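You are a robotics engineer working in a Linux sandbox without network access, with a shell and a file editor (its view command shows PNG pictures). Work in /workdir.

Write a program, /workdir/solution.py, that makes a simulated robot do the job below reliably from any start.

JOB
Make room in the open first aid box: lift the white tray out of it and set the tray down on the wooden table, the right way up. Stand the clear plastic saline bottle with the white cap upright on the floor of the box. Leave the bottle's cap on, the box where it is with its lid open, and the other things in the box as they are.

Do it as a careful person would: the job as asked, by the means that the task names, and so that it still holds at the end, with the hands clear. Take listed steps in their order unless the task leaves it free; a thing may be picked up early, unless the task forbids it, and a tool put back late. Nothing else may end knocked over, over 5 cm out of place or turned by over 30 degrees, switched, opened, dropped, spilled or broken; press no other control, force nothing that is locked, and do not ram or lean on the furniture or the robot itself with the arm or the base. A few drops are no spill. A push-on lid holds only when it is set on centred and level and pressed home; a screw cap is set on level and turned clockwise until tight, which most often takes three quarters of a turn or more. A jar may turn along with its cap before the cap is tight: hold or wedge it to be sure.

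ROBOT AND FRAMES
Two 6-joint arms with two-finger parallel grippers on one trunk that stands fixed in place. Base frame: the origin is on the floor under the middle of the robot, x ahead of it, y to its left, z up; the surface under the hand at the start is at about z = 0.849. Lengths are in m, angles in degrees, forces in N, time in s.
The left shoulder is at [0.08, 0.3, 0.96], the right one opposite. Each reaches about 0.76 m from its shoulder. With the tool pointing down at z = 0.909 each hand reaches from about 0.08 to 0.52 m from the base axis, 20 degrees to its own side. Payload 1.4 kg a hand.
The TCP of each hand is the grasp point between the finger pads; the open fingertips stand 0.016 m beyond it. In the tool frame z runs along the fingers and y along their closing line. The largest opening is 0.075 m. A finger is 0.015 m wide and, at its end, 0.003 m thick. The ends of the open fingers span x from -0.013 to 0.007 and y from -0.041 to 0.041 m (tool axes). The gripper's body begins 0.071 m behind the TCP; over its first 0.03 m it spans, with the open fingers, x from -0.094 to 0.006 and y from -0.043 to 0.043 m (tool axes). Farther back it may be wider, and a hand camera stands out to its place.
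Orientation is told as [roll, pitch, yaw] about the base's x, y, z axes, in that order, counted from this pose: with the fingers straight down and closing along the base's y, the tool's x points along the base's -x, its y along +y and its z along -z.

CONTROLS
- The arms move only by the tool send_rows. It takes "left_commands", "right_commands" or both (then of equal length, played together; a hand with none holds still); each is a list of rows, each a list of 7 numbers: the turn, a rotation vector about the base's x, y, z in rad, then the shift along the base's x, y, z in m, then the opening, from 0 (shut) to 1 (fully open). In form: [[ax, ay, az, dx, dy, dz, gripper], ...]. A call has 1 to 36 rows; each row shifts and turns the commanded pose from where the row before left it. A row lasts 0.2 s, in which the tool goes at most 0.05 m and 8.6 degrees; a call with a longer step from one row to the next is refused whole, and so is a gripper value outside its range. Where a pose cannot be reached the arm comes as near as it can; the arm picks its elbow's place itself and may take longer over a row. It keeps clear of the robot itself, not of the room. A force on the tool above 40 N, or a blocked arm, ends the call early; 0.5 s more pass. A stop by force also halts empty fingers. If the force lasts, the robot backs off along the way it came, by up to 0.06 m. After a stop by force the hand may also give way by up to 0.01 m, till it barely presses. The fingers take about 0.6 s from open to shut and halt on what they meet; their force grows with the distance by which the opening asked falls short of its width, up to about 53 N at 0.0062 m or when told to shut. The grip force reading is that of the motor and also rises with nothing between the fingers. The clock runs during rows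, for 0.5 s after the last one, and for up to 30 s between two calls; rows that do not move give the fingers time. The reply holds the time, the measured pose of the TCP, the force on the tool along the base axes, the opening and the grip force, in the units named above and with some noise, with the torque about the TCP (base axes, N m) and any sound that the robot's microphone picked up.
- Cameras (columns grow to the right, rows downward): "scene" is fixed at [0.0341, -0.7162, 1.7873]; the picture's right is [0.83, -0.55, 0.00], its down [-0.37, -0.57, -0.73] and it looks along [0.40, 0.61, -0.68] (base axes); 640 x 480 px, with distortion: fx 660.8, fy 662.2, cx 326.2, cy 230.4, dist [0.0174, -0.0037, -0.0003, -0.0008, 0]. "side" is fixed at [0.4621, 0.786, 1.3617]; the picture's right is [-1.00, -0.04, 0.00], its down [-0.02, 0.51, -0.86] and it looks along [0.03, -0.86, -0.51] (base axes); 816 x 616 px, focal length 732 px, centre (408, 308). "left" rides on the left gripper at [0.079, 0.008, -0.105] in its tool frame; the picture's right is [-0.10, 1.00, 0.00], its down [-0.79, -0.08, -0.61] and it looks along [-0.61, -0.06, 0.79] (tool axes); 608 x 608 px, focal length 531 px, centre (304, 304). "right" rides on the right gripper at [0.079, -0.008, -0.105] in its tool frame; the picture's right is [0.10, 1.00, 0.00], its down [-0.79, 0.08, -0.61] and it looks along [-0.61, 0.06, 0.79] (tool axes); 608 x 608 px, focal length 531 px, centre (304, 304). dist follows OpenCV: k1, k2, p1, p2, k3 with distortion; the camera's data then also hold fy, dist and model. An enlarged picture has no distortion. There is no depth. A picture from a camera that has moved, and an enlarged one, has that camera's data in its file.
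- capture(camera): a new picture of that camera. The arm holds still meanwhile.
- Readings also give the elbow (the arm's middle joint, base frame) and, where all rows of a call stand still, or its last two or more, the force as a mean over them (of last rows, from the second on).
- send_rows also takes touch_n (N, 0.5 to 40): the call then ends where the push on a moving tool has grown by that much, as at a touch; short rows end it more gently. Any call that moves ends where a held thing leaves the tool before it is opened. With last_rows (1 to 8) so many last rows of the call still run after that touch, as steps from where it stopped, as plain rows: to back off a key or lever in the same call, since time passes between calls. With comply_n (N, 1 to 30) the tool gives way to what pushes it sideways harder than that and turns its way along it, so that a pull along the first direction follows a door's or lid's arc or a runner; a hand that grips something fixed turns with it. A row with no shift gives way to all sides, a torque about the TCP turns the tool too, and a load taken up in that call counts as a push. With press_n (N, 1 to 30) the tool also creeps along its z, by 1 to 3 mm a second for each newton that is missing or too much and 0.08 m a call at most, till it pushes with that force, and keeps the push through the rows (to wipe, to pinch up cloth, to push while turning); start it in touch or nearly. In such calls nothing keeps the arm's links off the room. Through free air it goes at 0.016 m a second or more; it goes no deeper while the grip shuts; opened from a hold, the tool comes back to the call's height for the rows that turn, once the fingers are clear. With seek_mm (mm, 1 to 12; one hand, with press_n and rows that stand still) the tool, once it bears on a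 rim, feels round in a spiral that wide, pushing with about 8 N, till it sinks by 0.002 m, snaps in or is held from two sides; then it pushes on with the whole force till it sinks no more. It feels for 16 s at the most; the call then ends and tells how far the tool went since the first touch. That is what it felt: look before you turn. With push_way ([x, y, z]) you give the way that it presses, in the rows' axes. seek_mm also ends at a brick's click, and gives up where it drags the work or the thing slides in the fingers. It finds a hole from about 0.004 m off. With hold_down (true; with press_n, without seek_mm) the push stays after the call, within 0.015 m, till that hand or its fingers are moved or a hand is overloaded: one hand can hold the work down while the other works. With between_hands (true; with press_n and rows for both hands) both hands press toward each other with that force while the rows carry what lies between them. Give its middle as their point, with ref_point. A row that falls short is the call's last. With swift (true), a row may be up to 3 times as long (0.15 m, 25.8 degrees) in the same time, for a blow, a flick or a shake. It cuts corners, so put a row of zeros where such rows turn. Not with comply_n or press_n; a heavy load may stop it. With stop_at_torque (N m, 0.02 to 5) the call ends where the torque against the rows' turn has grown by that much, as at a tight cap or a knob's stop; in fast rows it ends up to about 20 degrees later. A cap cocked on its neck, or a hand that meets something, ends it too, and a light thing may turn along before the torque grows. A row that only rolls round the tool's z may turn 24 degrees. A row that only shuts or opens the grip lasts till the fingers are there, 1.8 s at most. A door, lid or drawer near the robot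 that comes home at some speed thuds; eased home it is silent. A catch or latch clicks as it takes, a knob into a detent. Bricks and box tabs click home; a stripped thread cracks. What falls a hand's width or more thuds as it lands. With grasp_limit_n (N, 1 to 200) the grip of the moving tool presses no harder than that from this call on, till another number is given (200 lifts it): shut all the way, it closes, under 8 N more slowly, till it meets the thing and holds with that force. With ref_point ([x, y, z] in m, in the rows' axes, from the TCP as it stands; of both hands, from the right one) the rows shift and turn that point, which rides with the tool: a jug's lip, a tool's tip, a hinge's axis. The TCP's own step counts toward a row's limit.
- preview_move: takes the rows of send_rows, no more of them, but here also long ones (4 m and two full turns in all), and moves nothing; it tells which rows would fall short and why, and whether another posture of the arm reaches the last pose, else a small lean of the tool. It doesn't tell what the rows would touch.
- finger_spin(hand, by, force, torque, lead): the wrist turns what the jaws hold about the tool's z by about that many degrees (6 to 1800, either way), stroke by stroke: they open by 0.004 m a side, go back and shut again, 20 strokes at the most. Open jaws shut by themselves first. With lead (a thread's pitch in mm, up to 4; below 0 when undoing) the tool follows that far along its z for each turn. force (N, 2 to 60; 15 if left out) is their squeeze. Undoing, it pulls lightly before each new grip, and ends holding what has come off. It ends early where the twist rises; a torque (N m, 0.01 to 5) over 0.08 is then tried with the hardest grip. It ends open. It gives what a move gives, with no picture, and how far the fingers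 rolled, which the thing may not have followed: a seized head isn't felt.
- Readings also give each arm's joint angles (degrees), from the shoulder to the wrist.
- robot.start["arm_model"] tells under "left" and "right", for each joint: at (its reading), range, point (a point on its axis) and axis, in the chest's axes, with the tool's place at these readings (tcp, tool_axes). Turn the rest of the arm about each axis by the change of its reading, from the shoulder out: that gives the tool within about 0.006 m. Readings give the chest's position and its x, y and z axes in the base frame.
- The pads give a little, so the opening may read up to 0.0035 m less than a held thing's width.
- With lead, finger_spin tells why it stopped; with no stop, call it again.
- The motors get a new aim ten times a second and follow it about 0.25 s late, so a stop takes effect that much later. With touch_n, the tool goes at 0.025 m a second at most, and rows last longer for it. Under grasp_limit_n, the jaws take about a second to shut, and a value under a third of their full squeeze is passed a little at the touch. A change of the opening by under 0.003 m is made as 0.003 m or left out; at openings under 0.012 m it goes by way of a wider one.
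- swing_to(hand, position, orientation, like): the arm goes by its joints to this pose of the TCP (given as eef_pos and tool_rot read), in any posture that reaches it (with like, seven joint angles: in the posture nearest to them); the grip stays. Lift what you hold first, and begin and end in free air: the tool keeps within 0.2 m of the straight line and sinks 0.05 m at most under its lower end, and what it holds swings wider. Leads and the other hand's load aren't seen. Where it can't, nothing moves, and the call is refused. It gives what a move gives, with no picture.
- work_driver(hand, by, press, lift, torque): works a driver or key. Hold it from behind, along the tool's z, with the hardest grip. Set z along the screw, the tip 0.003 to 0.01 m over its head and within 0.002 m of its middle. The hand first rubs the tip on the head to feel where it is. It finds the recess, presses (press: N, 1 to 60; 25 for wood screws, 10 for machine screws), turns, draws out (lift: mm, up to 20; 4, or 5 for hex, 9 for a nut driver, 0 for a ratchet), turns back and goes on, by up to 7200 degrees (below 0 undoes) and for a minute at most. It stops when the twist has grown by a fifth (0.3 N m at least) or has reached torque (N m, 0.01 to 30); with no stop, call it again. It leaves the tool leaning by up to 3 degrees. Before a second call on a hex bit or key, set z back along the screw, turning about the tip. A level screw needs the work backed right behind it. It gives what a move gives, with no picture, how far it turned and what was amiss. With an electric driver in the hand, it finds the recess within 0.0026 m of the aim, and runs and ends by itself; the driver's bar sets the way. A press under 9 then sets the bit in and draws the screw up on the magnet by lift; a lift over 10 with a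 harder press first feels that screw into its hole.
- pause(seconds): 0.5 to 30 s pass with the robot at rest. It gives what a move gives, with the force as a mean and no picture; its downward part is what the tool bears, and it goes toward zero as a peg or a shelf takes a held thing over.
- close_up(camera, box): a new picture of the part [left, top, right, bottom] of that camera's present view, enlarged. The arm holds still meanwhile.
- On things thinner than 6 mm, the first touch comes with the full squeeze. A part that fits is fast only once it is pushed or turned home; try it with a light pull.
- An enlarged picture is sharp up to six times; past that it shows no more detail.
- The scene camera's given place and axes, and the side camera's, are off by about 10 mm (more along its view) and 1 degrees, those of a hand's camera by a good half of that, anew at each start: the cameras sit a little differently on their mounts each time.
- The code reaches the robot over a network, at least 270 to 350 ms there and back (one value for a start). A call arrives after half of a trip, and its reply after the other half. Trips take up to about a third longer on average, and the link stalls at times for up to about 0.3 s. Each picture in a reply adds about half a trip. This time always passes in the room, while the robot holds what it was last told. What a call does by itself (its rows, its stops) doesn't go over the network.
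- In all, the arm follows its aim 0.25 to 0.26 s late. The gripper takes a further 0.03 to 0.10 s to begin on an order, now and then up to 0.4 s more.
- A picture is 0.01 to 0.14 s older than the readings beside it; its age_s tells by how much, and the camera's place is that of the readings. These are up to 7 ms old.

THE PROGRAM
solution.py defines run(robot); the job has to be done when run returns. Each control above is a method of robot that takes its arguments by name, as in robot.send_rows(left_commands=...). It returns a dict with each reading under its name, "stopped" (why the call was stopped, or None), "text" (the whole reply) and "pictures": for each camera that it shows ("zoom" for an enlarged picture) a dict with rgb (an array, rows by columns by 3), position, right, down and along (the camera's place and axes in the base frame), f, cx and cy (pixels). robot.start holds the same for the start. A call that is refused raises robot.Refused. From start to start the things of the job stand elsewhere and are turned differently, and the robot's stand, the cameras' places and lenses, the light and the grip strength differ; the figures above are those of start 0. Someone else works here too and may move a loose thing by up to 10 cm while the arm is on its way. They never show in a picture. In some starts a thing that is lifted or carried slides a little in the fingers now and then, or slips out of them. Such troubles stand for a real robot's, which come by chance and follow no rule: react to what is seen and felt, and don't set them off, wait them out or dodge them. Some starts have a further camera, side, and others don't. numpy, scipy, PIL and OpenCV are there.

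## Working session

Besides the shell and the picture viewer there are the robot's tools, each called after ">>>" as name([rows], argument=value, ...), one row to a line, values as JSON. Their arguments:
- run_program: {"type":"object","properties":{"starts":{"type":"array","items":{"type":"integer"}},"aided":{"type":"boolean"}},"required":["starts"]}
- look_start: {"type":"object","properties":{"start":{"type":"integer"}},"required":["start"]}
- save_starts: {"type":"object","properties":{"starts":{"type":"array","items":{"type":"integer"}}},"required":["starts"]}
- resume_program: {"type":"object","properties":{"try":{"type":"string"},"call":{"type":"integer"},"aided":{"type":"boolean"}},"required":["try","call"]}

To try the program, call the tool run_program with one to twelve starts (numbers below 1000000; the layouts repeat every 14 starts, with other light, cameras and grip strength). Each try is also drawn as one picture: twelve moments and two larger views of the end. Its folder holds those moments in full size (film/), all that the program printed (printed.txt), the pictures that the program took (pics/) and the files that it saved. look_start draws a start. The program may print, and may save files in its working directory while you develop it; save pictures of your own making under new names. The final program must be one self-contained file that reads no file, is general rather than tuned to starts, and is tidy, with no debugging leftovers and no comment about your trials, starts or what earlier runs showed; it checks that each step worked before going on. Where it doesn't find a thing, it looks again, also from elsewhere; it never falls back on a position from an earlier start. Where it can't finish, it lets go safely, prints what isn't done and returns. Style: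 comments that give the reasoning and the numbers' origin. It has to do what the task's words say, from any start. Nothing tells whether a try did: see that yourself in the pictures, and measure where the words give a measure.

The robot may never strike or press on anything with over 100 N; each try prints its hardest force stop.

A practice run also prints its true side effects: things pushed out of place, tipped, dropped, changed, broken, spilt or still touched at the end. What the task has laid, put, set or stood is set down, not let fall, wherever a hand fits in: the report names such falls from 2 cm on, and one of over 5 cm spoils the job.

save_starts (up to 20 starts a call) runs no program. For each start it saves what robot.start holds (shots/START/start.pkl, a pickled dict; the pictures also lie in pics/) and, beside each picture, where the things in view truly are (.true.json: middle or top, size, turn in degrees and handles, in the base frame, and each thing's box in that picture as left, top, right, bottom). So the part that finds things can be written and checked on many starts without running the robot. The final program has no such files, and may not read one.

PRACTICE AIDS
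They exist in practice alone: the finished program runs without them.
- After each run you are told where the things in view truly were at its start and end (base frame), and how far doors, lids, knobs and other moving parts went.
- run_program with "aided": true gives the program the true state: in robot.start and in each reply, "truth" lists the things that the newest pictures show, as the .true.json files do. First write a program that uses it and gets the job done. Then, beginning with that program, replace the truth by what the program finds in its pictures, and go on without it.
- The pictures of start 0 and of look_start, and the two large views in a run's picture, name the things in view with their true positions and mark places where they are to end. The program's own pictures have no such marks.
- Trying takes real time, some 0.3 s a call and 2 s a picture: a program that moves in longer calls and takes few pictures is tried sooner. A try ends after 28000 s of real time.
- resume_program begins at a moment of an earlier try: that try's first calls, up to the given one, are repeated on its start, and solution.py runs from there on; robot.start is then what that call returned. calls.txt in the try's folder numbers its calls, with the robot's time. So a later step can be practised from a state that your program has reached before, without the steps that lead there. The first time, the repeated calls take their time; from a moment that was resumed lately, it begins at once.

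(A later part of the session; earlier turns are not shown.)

```bash
cd /workdir/dev; ls -la . src; wc -l src/*.py; cat src/00_doc.py src/10_geometry.py src/20_shapes.py
```

```text
.:
total 72540
drwxr-xr-x 3 agent agent     4096 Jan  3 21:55 .
drwxr-xr-x 8 agent agent     4096 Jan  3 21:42 ..
-rw-r--r-- 1 agent agent    37181 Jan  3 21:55 _all.py
-rw-r--r-- 1 agent agent     2815 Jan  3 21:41 base.py
-rw-r--r-- 1 agent agent     1987 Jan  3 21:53 bot.py
-rw-r--r-- 1 agent agent     1856 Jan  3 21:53 bundle.py
-rw-r--r-- 1 agent agent     1736 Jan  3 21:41 e1.py
-rw-r--r-- 1 agent agent      613 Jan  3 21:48 e2.py
-rw-r--r-- 1 agent agent     1786 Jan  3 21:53 fing.py
-rw-r--r-- 1 agent agent 24711623 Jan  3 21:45 fit5.pkl
-rw-r--r-- 1 agent agent 24712219 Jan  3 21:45 fit5b.pkl
-rw-r--r-- 1 agent agent 24712661 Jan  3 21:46 fit5c.pkl
-rw-r--r-- 1 agent agent     1310 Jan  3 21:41 k0.py
-rw-r--r-- 1 agent agent     1680 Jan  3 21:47 k1.py
-rw-r--r-- 1 agent agent      616 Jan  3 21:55 lib.py
-rw-r--r-- 1 agent agent     1911 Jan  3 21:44 m1.py
-rw-r--r-- 1 agent agent     4791 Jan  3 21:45 m2.py
-rw-r--r-- 1 agent agent     1821 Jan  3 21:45 m3.py
-rw-r--r-- 1 agent agent      689 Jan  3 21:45 m4.py
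-rw-r--r-- 1 agent agent     5076 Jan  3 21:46 m5.py
-rw-r--r-- 1 agent agent     2095 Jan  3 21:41 mv.py
drwxr-xr-x 2 agent agent     4096 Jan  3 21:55 src
-rw-r--r-- 1 agent agent      718 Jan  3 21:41 t1.py
-rw-r--r-- 1 agent agent      813 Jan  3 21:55 t2.py
-rw-r--r-- 1 agent agent      884 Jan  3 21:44 util.py

src:
total 60
drwxr-xr-x 2 agent agent  4096 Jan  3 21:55 .
drwxr-xr-x 3 agent agent  4096 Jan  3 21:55 ..
-rw-r--r-- 1 agent agent    87 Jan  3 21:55 00_doc.py
-rw-r--r-- 1 agent agent  2229 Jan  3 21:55 10_geometry.py
-rw-r--r-- 1 agent agent  9574 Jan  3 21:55 20_shapes.py
-rw-r--r-- 1 agent agent  6357 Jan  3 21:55 30_picture.py
-rw-r--r-- 1 agent agent  4700 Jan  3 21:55 40_arm.py
-rw-r--r-- 1 agent agent 14234 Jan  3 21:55 50_world.py
    1 src/00_doc.py
   81 src/10_geometry.py
  195 src/20_shapes.py
  114 src/30_picture.py
   91 src/40_arm.py
  282 src/50_world.py
  764 total
"""Lift the tray out of the first aid box, then stand the saline bottle in the box."""
from functools import cache, cached_property
from itertools import product

import cv2
import numpy as np
from numpy.linalg import inv, norm
from scipy.spatial.transform import Rotation

# ----------------------------------------------------------------------------
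# Poses are 4 x 4 matrices, lengths are in m, angles in degrees unless they are
# rotation vectors.
# ----------------------------------------------------------------------------

MM = 0.001
UP = np.array([0.0, 0.0, 1.0])
TOOL_DOWN = np.diag([-1.0, 1.0, -1.0])  # the tool's axes at roll = pitch = yaw = 0


def rotation(vector):
    return cv2.Rodrigues(np.asarray(vector, float))[0]


def rotation_vector(matrix):
    return Rotation.from_matrix(matrix).as_rotvec()


def turn(axis, degrees):
    return rotation(np.eye(3)["xyz".index(axis)] * np.radians(degrees))


def pose(axes=np.eye(3), at=(0, 0, 0)):
    result = np.eye(4)
    result[:3, :3], result[:3, 3] = axes, at
    return result


def carry(frame, points):
    """Points given in a frame, told in that frame's parent."""
    return np.asarray(points) @ frame[:3, :3].T + frame[:3, 3]


def shifted(frame, by):
    return pose(frame[:3, :3], frame[:3, 3] + by)


def twist(six):
    """The pose made of a rotation vector and a shift."""
    return pose(rotation(six[:3]), six[3:])


def untwist(frame):
    return np.r_[rotation_vector(frame[:3, :3]), frame[:3, 3]]


def step_between(a, b):
    """The turn and shift from pose a to pose b in base axes, as a row takes them."""
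    return np.r_[rotation_vector(b[:3, :3] @ a[:3, :3].T), b[:3, 3] - a[:3, 3]]


def stepped(frame, step):
    return pose(rotation(step[:3]) @ frame[:3, :3], frame[:3, 3] + step[3:])


def spread(degrees, metres):
    """Covariance of a twist from the standard deviations of its turn and shift."""
    return np.diag(np.r_[np.radians(degrees) * np.ones(3), metres * np.ones(3)] ** 2)


def heading(vector):
    return np.degrees(np.arctan2(vector[1], vector[0]))


def tilt_of(frame):
    return np.degrees(np.arccos(np.clip(frame[2, 2], -1, 1)))


def tool_axes(yaw, lean):
    """Fingers closing level, leaning from straight down toward the heading yaw."""
    return turn("z", yaw) @ turn("y", -lean) @ TOOL_DOWN


# ----------------------------------------------------------------------------
# The things' shapes. Their dimensions (here in mm) are measured from pictures.
#
# Each frame has its origin in the middle of the thing's underside and z up. The
# box's x points to the hinge; the tray's y points to its rounded end.
#
# An edge point is a row [point, tangent, signed]. A signed edge is brighter on
# the left of its tangent: faces that look up catch more light than walls do,
# and that tells apart the many parallel edges of white things.
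# ----------------------------------------------------------------------------

BOX_EXTRA = 53      # each outline's half length is this much over its half width
BOX_BOW = 0.065     # the ends bow: the corners stand back by this part of the length
BOX_FLOOR, BOX_LEDGE, BOX_RIM = 3 * MM, 92 * MM, 123 * MM
TRAY_SEAT = 65      # from the box's middle to the seated tray's
TRAY_HEIGHT, DIVIDER_Y = 31 * MM, -25.6 * MM
BOTTLE_Z = np.array([3, 60, 72, 82, 92, 102, 110, 117, 121]) * MM
BOTTLE_R = np.array([24.3, 24.4, 23.9, 23.2, 21.7, 19.6, 16.2, 13.0, 12.0]) * MM
BOTTLE_RADIUS, BOTTLE_HEIGHT = 24.5 * MM, 141.5 * MM
CAP_RADIUS, CAP_FOOT = 14.3 * MM, 124.6 * MM
# A finger's outline as its hand's camera sees it, in tool axes, y from the pad.
FINGER = np.array([(6.4, 21.5, -47.8), (6.0, 7.0, -12.5), (5.9, 2.1, 15.1), (4.3, 0, 15.9),
                   (-7.9, 0, 15.3), (-33.4, 0.5, -17.4), (-60, 3.8, -38.8)])
FULL_GAP = 0.075


def curve(corners, bright=0, spacing=6):
    """Edge points along a polyline in mm; bright is 1 for its left, -1 for its right."""
    corners = np.array(corners, float)
    run = np.r_[0, np.cumsum(norm(np.diff(corners, axis=0), axis=1))]
    count = int(run[-1] / spacing) + 1
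    at = (np.arange(count) + 0.5) * run[-1] / count
    points, ahead = (np.stack([np.interp(s, run, c) for c in corners.T], 1)
                     for s in (at, at + 0.01))
    return np.c_[points * MM, (ahead - points) * 100 * (bright or 1), np.full(count, abs(bright))]


def box_ring(half_width, radius, z, bright=0, y=0):
    """One of the level outlines of the box or the tray, anticlockwise."""
    corners = []
    for k, signs in enumerate([(1, 1), (-1, 1), (-1, -1), (1, -1)]):
        angles = (k + np.linspace(0, 1, 12)) * np.pi / 2
        middle = np.array([half_width - radius, half_width + BOX_EXTRA - radius]) * signs
        corners += list(middle + radius * np.c_[np.cos(angles), np.sin(angles)])
    across, along = np.array(corners + corners[:1]).T
    along = along * (1 - BOX_BOW * (across / half_width) ** 2)
    return curve(np.c_[across, along + y, np.full(len(along), z)], bright)


def circle(radius, z, spacing):
    angles = np.linspace(0, 2 * np.pi, 73)
    return curve(np.c_[radius * np.cos(angles), radius * np.sin(angles), np.full(73, z)],
                 spacing=spacing)


def ring_width(points):
    """Half width of the box's outline that passes through each point."""
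    x, y = np.abs(points[..., 0]), np.abs(points[..., 1])
    core = 45 * MM  # half width less corner radius, about the same at every height
    y = y / (1 - BOX_BOW * np.minimum(x / 0.075, 1) ** 2) - BOX_EXTRA * MM
    return core + block_distance(np.stack([x, y], -1), [-core] * 2, [core] * 2)


def block_distance(points, low, high):
    """Signed distance from a block given by two opposite corners."""
    out = np.maximum(np.subtract(low, points), np.subtract(points, high))
    return norm(np.maximum(out, 0), axis=-1) + np.minimum(out.max(-1), 0)


def facing(ring, eye):
    """How far the eye stands outside a ring's wall, per height above the ring."""
    sight = eye - ring[:, :3]
    return (sight[:, 0] * ring[:, 4] - sight[:, 1] * ring[:, 3]) / (np.abs(sight[:, 2]) + 1e-6)


class Box:
    RIM_INSIDE = box_ring(75.5, 27, 121, -1)
    RIM_OUTSIDE, FLANGE = box_ring(83, 32.5, 122.7), box_ring(84.5, 34, 114)
    LEDGE = np.vstack([box_ring(67.7, 22, 92, -1), box_ring(73.7, 28, 92, 1)])
    FOOT = box_ring(65.4, 22, 2)
    MIDDLE, SIZE = (0, 0, 0.07), 0.16  # a ball that holds it

    @classmethod
    def edges(cls, eye):
        def passes(ring, z):  # the ring width at which the lines of sight cross a height
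            points = ring[:, :3]
            return ring_width(points + (eye - points) * (z - points[:, 2:]) / (eye[2] - points[:, 2:]))

        # The outline against the background is the rim's far side, the flange where
        # it is seen edge-on, and the near part of the foot that the flange leaves free.
        outline = np.vstack([cls.RIM_OUTSIDE[facing(cls.RIM_OUTSIDE, eye) < -0.4],
                             cls.FLANGE[np.abs(facing(cls.FLANGE, eye) + 0.05) < 0.15]])
        hinges = (outline[:, 0] > 0) & (np.abs(np.abs(outline[:, 1]) - 0.067) < 0.03)
        return np.vstack([
            cls.RIM_INSIDE, outline[~hinges], cls.LEDGE[passes(cls.LEDGE, BOX_RIM) < 0.073],
            cls.FOOT[(facing(cls.FOOT, eye) > 0.15) & (passes(cls.FOOT, 0.11) > 0.088)]])

    @staticmethod
    def distance(points):
        """From the walls: the part below the ledge, and the part above with the flange."""
        section = np.stack([ring_width(points), points[..., 2]], -1)
        return np.minimum(block_distance(section, (0.063, 0), (0.070, BOX_LEDGE)),
                          block_distance(section, (0.075, BOX_LEDGE), (0.086, BOX_RIM)))

    @staticmethod
    def fittings_distance(points):
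        """From the contents, which end below the ledge, and from the lid with its latch."""
        contents = np.maximum(ring_width(points) - 0.066, points[..., 2] - 0.08)
        lid = (points - (0.094, 0, BOX_RIM)) @ turn("y", 25)  # it stands open by 115 degrees
        return np.min([contents, block_distance(lid, (-0.006, -0.14, 0), (0.04, 0.14, 0.185)),
                       block_distance(lid, (-0.035, -0.04, 0.16), (0, 0.04, 0.185))], axis=0)


class Tray:
    # The walls' tops are bright strips 2.2 mm wide: an edge for either side.
    WALL = np.vstack([box_ring(73.3 + 1.1 * s, 26.4 + 1.1 * s, 30.7, s, 0.8 - TRAY_SEAT)
                      for s in (1, -1)])
    STRAIGHT = np.vstack([curve(line, s, 4.5) for s in (1, -1) for line in (
        [(-72, -62.2 - 1.1 * s, 30.7), (72, -62.2 - 1.1 * s, 30.7)],
        [(-70, DIVIDER_Y / MM - 1.1 * s, 27.1), (70, DIVIDER_Y / MM - 1.1 * s, 27.1)],
        [(1.1 * s, -23, 27.1), (1.1 * s, 59, 27.1)])])
    FOOT = np.vstack([box_ring(71.5, 25, 0.5, y=-TRAY_SEAT), curve([(-70, -61, 0), (70, -61, 0)])])
    MIDDLE, SIZE = (0, 0, 0.015), 0.1

    @classmethod
    def edges(cls, eye):
        edges = np.vstack([cls.WALL, cls.STRAIGHT, cls.FOOT[facing(cls.FOOT, eye) > 0.25]])
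        return edges[edges[:, 1] > -0.064]  # the rings end at the straight wall

    @staticmethod
    def distance(points):
        plan = np.maximum(ring_width(points + (0, TRAY_SEAT * MM, 0)) - 0.0745,
                          -0.0635 - points[..., 1])
        return block_distance(np.stack([plan, points[..., 2]], -1), (-1, 0), (0, TRAY_HEIGHT))


class Bottle:
    CAP_TOP = circle(14.1, 141, 2.5)
    # The cap's lower edge, the label's upper edge and the foot.
    HOOPS = np.vstack([circle(14.3, 124.6, 2.5), circle(24.4, 58.4, 5), circle(24, 2.9, 4)])
    MIDDLE, SIZE = (0, 0, 0.07), 0.08

    @classmethod
    def edges(cls, eye):
        z = np.r_[np.arange(6, 119, 2.5), np.arange(126, 141, 1.5)] * MM
        body = z < CAP_FOOT
        radius = np.where(body, np.interp(z, BOTTLE_Z, BOTTLE_R), CAP_RADIUS)
        slope = body * (np.interp(z + MM, BOTTLE_Z, BOTTLE_R) - radius) / MM
        # The outline runs where the line of sight grazes the surface of revolution.
        grazing = (radius + slope * (eye[2] - z)) / np.hypot(*eye[:2])
        parts = [cls.CAP_TOP[(facing(cls.CAP_TOP, eye) > 0) | (eye[2] > BOTTLE_HEIGHT)],
                 cls.HOOPS[facing(cls.HOOPS, eye) > 0]]
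        for side in (1, -1):
            angle = np.arctan2(eye[1], eye[0]) + side * np.arccos(np.clip(grazing, -1, 1))
            outward = np.c_[np.cos(angle), np.sin(angle)]
            outline = np.c_[outward * radius[:, None], z, outward * slope[:, None],
                            np.ones(len(z)), np.zeros(len(z))]
            parts.append(outline[np.abs(grazing) < 0.95])
        return np.vstack(parts)

    @staticmethod
    def distance(points):
        z = points[..., 2]
        radius = np.maximum(np.interp(z, BOTTLE_Z, BOTTLE_R), CAP_RADIUS)
        section = np.stack([norm(points[..., :2], axis=-1) - radius, z], -1)
        return block_distance(section, (-1, 0), (0, BOTTLE_HEIGHT))


SHAPES = {"box": Box, "tray": Tray, "bottle": Bottle}


def finger_edges(gap):
    """Both fingers' outlines; they are darker than whatever lies behind them."""
    return np.vstack([curve((FINGER + (0, gap / MM / 2, 0)) * (1, side, 1), -side, 2)
                      for side in (1, -1)])


def balls_along(corners, radius, spacing):
    """Balls [centre, radius] in m, strung along a polyline in mm."""
    centres = np.vstack([curve(corners, spacing=spacing)[:, :3], np.array(corners) * MM])
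    return np.c_[centres, np.full(len(centres), radius * MM)]


def carry_balls(frame, balls):
    return np.c_[carry(frame, balls[:, :3]), balls[:, 3]]


# What a carried thing takes up, for planning the way.
LOAD_BALLS = {
    "tray": balls_along([(-60, -50, 15), (60, -50, 15), (60, 45, 15), (-60, 45, 15),
                         (-60, -50, 15), (60, 45, 15)], 17, 14),
    "bottle": np.vstack([balls_along([(0, 0, 24), (0, 0, 100)], 25, 15),
                         balls_along(circle(24, 0, 14)[:, :3] / MM, 0, 20)])}
```

```bash
cd /workdir/dev; cat src/30_picture.py src/40_arm.py
```

```text
# ----------------------------------------------------------------------------
# Pictures, and fitting a thing's edges to them.
# ----------------------------------------------------------------------------

class Picture:
    """A picture, its lens, and the arms' readings when it was taken."""

    DIRECTIONS = 16  # edge directions told apart in the coarse search

    def __init__(self, camera, data, reading):
        self.camera, self.reading, self.rgb = camera, reading, np.asarray(data["rgb"])
        self.focal = np.array([data["f"], data.get("fy", data["f"])])
        self.centre = np.array([data["cx"], data["cy"]]) - 0.5  # pixel centres
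        self.distortion = data.get("dist")
        self.size = np.array(self.rgb.shape[1::-1])
        # Logarithms make contrast independent of exposure and colour cast; the
        # offset keeps the grain of dark areas from passing for edges.
        smooth = cv2.GaussianBlur(self.rgb.astype(np.float32), (0, 0), 0.7) + 15
        red, green, blue = np.log(smooth).transpose(2, 0, 1)
        yellow = cv2.GaussianBlur((red + green) / 2 - blue, (0, 0), 0.7)
        planes = np.dstack([np.log(smooth.mean(2)), 0.7 * yellow])
        self.slopes = np.dstack([cv2.Sobel(planes, -1, 1, 0, scale=1 / 8),
                                 cv2.Sobel(planes, -1, 0, 1, scale=1 / 8)])

    def project(self, points):
        """Pixels of points given in the camera's frame."""
        depth = np.maximum(points[..., 2], 0.005)
        x, y = points[..., 0] / depth, points[..., 1] / depth
        if self.distortion is not None:
            k1, k2, p1, p2, k3 = self.distortion
            r2 = np.minimum(x * x + y * y, 1.0)  # the polynomial holds in view only
            radial = 1 + r2 * (k1 + r2 * (k2 + r2 * k3)) + 2 * (p1 * y + p2 * x)
            x, y = x * radial + p2 * r2, y * radial + p1 * r2
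        return np.stack([x, y], -1) * self.focal + self.centre

    def contains(self, pixels):
        return np.all((pixels > 2) & (pixels < self.size - 3), axis=-1)

    def outline(self, frame, edges):
        """Pixels of edge points, and the normals that point to their left."""
        pixels = self.project(carry(frame, edges[:, :3]))
        along = self.project(carry(frame, edges[:, :3] + 1e-4 * edges[:, 3:6])) - pixels
        along /= norm(along, axis=1, keepdims=True) + 1e-12
        return pixels, along[:, ::-1] * [1, -1]

    @staticmethod
    def edge_strength(slopes, nx, ny, signed):
        """0 to 1: how clearly the slopes show an edge with this normal."""
        across = slopes[..., :2] * nx + slopes[..., 2:] * ny
        along = slopes[..., :2] * ny - slopes[..., 2:] * nx
        # Slope along the edge counts against it, which silences grain and clutter.
        brighter = across[..., 0] - 1.5 * np.abs(along[..., 0])
        different = (np.hypot(across[..., 0], across[..., 1])
                     - 1.5 * np.hypot(along[..., 0], along[..., 1]))
        slope = np.maximum(np.where(signed, brighter, different), 0)
        return slope / (slope + 0.03)  # white on white has about 3 % a pixel

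    def profiles(self, pixels, normals, edges, offsets):
        """Edge strength at the offsets along each point's normal."""
        places = pixels[:, None] + offsets[:, None] * normals[:, None]
        slopes = cv2.remap(self.slopes, places.astype(np.float32), None, cv2.INTER_LINEAR)
        return self.edge_strength(slopes, normals[:, None, :1], normals[:, None, 1:],
                                  edges[:, 6:] > 0)

    @cached_property
    def coarse_maps(self):
        """Edge strength by kind and direction, widened to forgive about 3 pixels."""
        maps = np.zeros((2, self.DIRECTIONS, *self.rgb.shape[:2]), np.uint8)
        for signed, k in product((0, 1), range(self.DIRECTIONS)):
            angle = 2 * np.pi * k / self.DIRECTIONS
            strength = self.edge_strength(self.slopes, float(np.cos(angle)),
                                          float(np.sin(angle)), signed)
            wide = cv2.dilate(cv2.GaussianBlur(strength, (0, 0), 1), np.ones((5, 5)))
            maps[signed, k, 1:-1, 1:-1] = 255 * cv2.GaussianBlur(wide, (0, 0), 2)[1:-1, 1:-1]
        return maps

    def coarse_scores(self, frame, edges, moves):
        """Rough match of the edges at a pose, for each set of small point shifts."""
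        normals = self.outline(frame, edges)[1]
        direction = np.rint(heading(normals.T) * self.DIRECTIONS / 360).astype(int)
        pixels = self.project(carry(frame, edges[:, :3]) + moves)
        pixels = np.clip(np.rint(pixels), 0, self.size - 1).astype(int)
        return self.coarse_maps[edges[:, 6].astype(int), direction,
                                pixels[..., 1], pixels[..., 0]].mean(1) / 255

    def pull(self, frame, edges, reach):
        """Normal equations of the twist that draws the edges onto those within reach."""
        pixels, normals = self.outline(frame, edges)
        offsets = np.linspace(-1, 1, 8 * int(reach) + 9) * (2.5 * reach + 1.5)
        weights = (self.profiles(pixels, normals, edges, offsets) ** 2
                   * np.exp(-0.5 * (offsets / reach) ** 2))
        total = weights.sum(1)
        wanted = weights @ offsets / (total + 1e-9)
        slide = np.stack([((self.project(carry(frame @ twist(d), edges[:, :3])) - pixels)
                           * normals).sum(1) for d in np.eye(6) * 1e-5]) / 1e-5
        # Neighbouring points err together, so each counts as good to 2 pixels only.
        weighted = slide * total / (total + 0.3) / 2.0 ** 2
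        return weighted @ slide.T, weighted @ wanted

    def match(self, frame, edges):
        """How much more edge the picture has on these edges than a few pixels beside them."""
        pixels, normals = self.outline(frame, edges)
        offsets = np.add.outer([0, -11, -8, -5, 5, 8, 11], [-0.8, 0, 0.8])
        strength = self.profiles(pixels, normals, edges, offsets.ravel())
        strength = strength.reshape(-1, *offsets.shape).max(2).mean(0)
        return strength[0] - strength[1:].mean()

    def colours(self, points):
        """Mean colour round each point of the camera's frame."""
        pixels = np.clip(np.rint(self.project(points)), 0, self.size - 1).astype(int)
        smooth = cv2.GaussianBlur(self.rgb.astype(np.float32), (0, 0), 1.2)
        return smooth[pixels[:, 1], pixels[:, 0]] + 1


# ----------------------------------------------------------------------------
# An arm's kinematics and bulk.
# ----------------------------------------------------------------------------

@cache
def hand_balls(gap_mm):
    """Balls that cover the hand, in the tool's frame."""
    parts = [balls_along([(-44, 0, -85), (-44, 0, -200)], 31, 25),  # wrist
             balls_along([(-90, 0, -166), (-110, 0, -166)], 42, 25),  # its motor
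             balls_along([(-15, 0, -118), (85, 0, -118)], 12, 15),  # camera rod
             balls_along([(95, -8, -117), (95, 8, -117)], 19, 20),  # camera
             balls_along([(-8, -45, -72), (-8, 45, -72), (-80, 45, -72), (-80, -45, -72),
                          (-8, -45, -72)], 17, 20)]  # slide
    for side in (1, -1):
        ribs = np.array([(3, 19, -55), (3, 4, -12), (3, 1, 13), (-7, 1, 13), (-32, 3, -18),
                         (-88, 8, -50), (-88, 19, -55), (3, 19, -55)])
        parts.append(balls_along((ribs + (0, gap_mm / 2, 0)) * (1, side, 1), 4, 12))
    return np.vstack(parts)


class Arm:
    JOINTS = [0, 1, 3, 4, 5, 6]  # the third of the seven readings is no joint
    # From arm_model: where the last two axes cross (tool frame), that point's
    # distance from the wrist's pitch axis, the upper arm, and the cranked forearm.
    WRIST, WRIST_DROP, UPPER, FORE = (-0.044, 0, -0.1663), 0.074, 0.264, (0.245, 0.06)

    def __init__(self, hand, start):
        model = start["arm_model"][hand]
        chest = np.array(start["chest position"])
        self.hand, self.side = hand, 1 if hand == "left" else -1
        self.home, self.limits, self.points, self.axes = (
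            np.array(model[key], float)[self.JOINTS] for key in ("at", "range", "point", "axis"))
        self.points += chest
        self.limits[2, 0] = 28  # the elbow is straight at 14, and weak near there
        self.limits[4] = 25, 155  # farther out the wrist's axes line up
        self.home_tool = pose(Rotation.from_matrix(np.transpose(model["tool_axes"])).as_matrix(),
                              chest + model["tcp"])
        self.base = np.r_[self.points[0, :2], self.points[1, 2]]

    def read_joints(self, reading):
        return np.array(reading[f"{self.hand}_joint angles"])[self.JOINTS]

    def read_gap(self, reading):
        return reading[f"{self.hand}_finger_gap"]

    def links(self, joints):
        """How each link has moved from its home pose."""
        moves = [np.eye(4)]
        for point, axis, angle in zip(self.points, self.axes, np.radians(joints - self.home)):
            about = rotation(axis * angle)
            moves.append(moves[-1] @ pose(about, point - about @ point))
        return moves[1:]

    def tool(self, joints):
        return self.links(joints)[-1] @ self.home_tool

    def joints(self, tool, spare=0.0):
        """The elbow-up posture for a tool pose, spare degrees within the limits, or None."""
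        wrist = carry(tool, self.WRIST) - self.base
        swing = heading(wrist)
        axes = turn("z", -swing) @ tool[:3, :3]
        lean = heading((-axes[2, 2], axes[0, 2]))
        sideways = np.degrees(np.arcsin(np.clip(axes[1, 2], -1, 1)))
        roll = heading(((turn("y", -lean) @ turn("x", sideways)).T @ axes @ TOOL_DOWN)[:, 0])
        shoulder = norm(self.points[1, :2] - self.points[0, :2])
        out = np.hypot(*wrist[:2]) - shoulder - self.WRIST_DROP * np.sin(np.radians(lean))
        up = wrist[2] + self.WRIST_DROP * np.cos(np.radians(lean))
        fore = np.hypot(*self.FORE)
        cosine = (out ** 2 + up ** 2 - self.UPPER ** 2 - fore ** 2) / (2 * self.UPPER * fore)
        if abs(cosine) > 1:
            return None
        bend = np.arccos(cosine)
        lift = heading((up, out)) - heading((self.UPPER + fore * cosine, fore * np.sin(bend)))
        elbow = np.degrees(bend) + heading(self.FORE)
        joints = np.array([-self.side * swing, lift, elbow, 180 - lean - lift - elbow,
                           90 + self.side * sideways, self.side * roll])
        return joints if self.slack(joints) >= spare else None

    def slack(self, joints):
        """Degrees to the nearest joint limit."""
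        return min(np.min(joints - self.limits[:, 0]), np.min(self.limits[:, 1] - joints))

    def balls(self, joints, gap):
        """Balls that cover the hand, the forearm and the upper arm."""
        links = self.links(joints)
        bones = [carry(links[k], self.points[k]) for k in (1, 2, 3)]
        centres = np.vstack([np.linspace(a, b, 7) for a, b in zip(bones, bones[1:])])
        return np.vstack([carry_balls(links[-1] @ self.home_tool, hand_balls(round(gap / MM))),
                          np.c_[centres, np.full(len(centres), 0.048)]])
```

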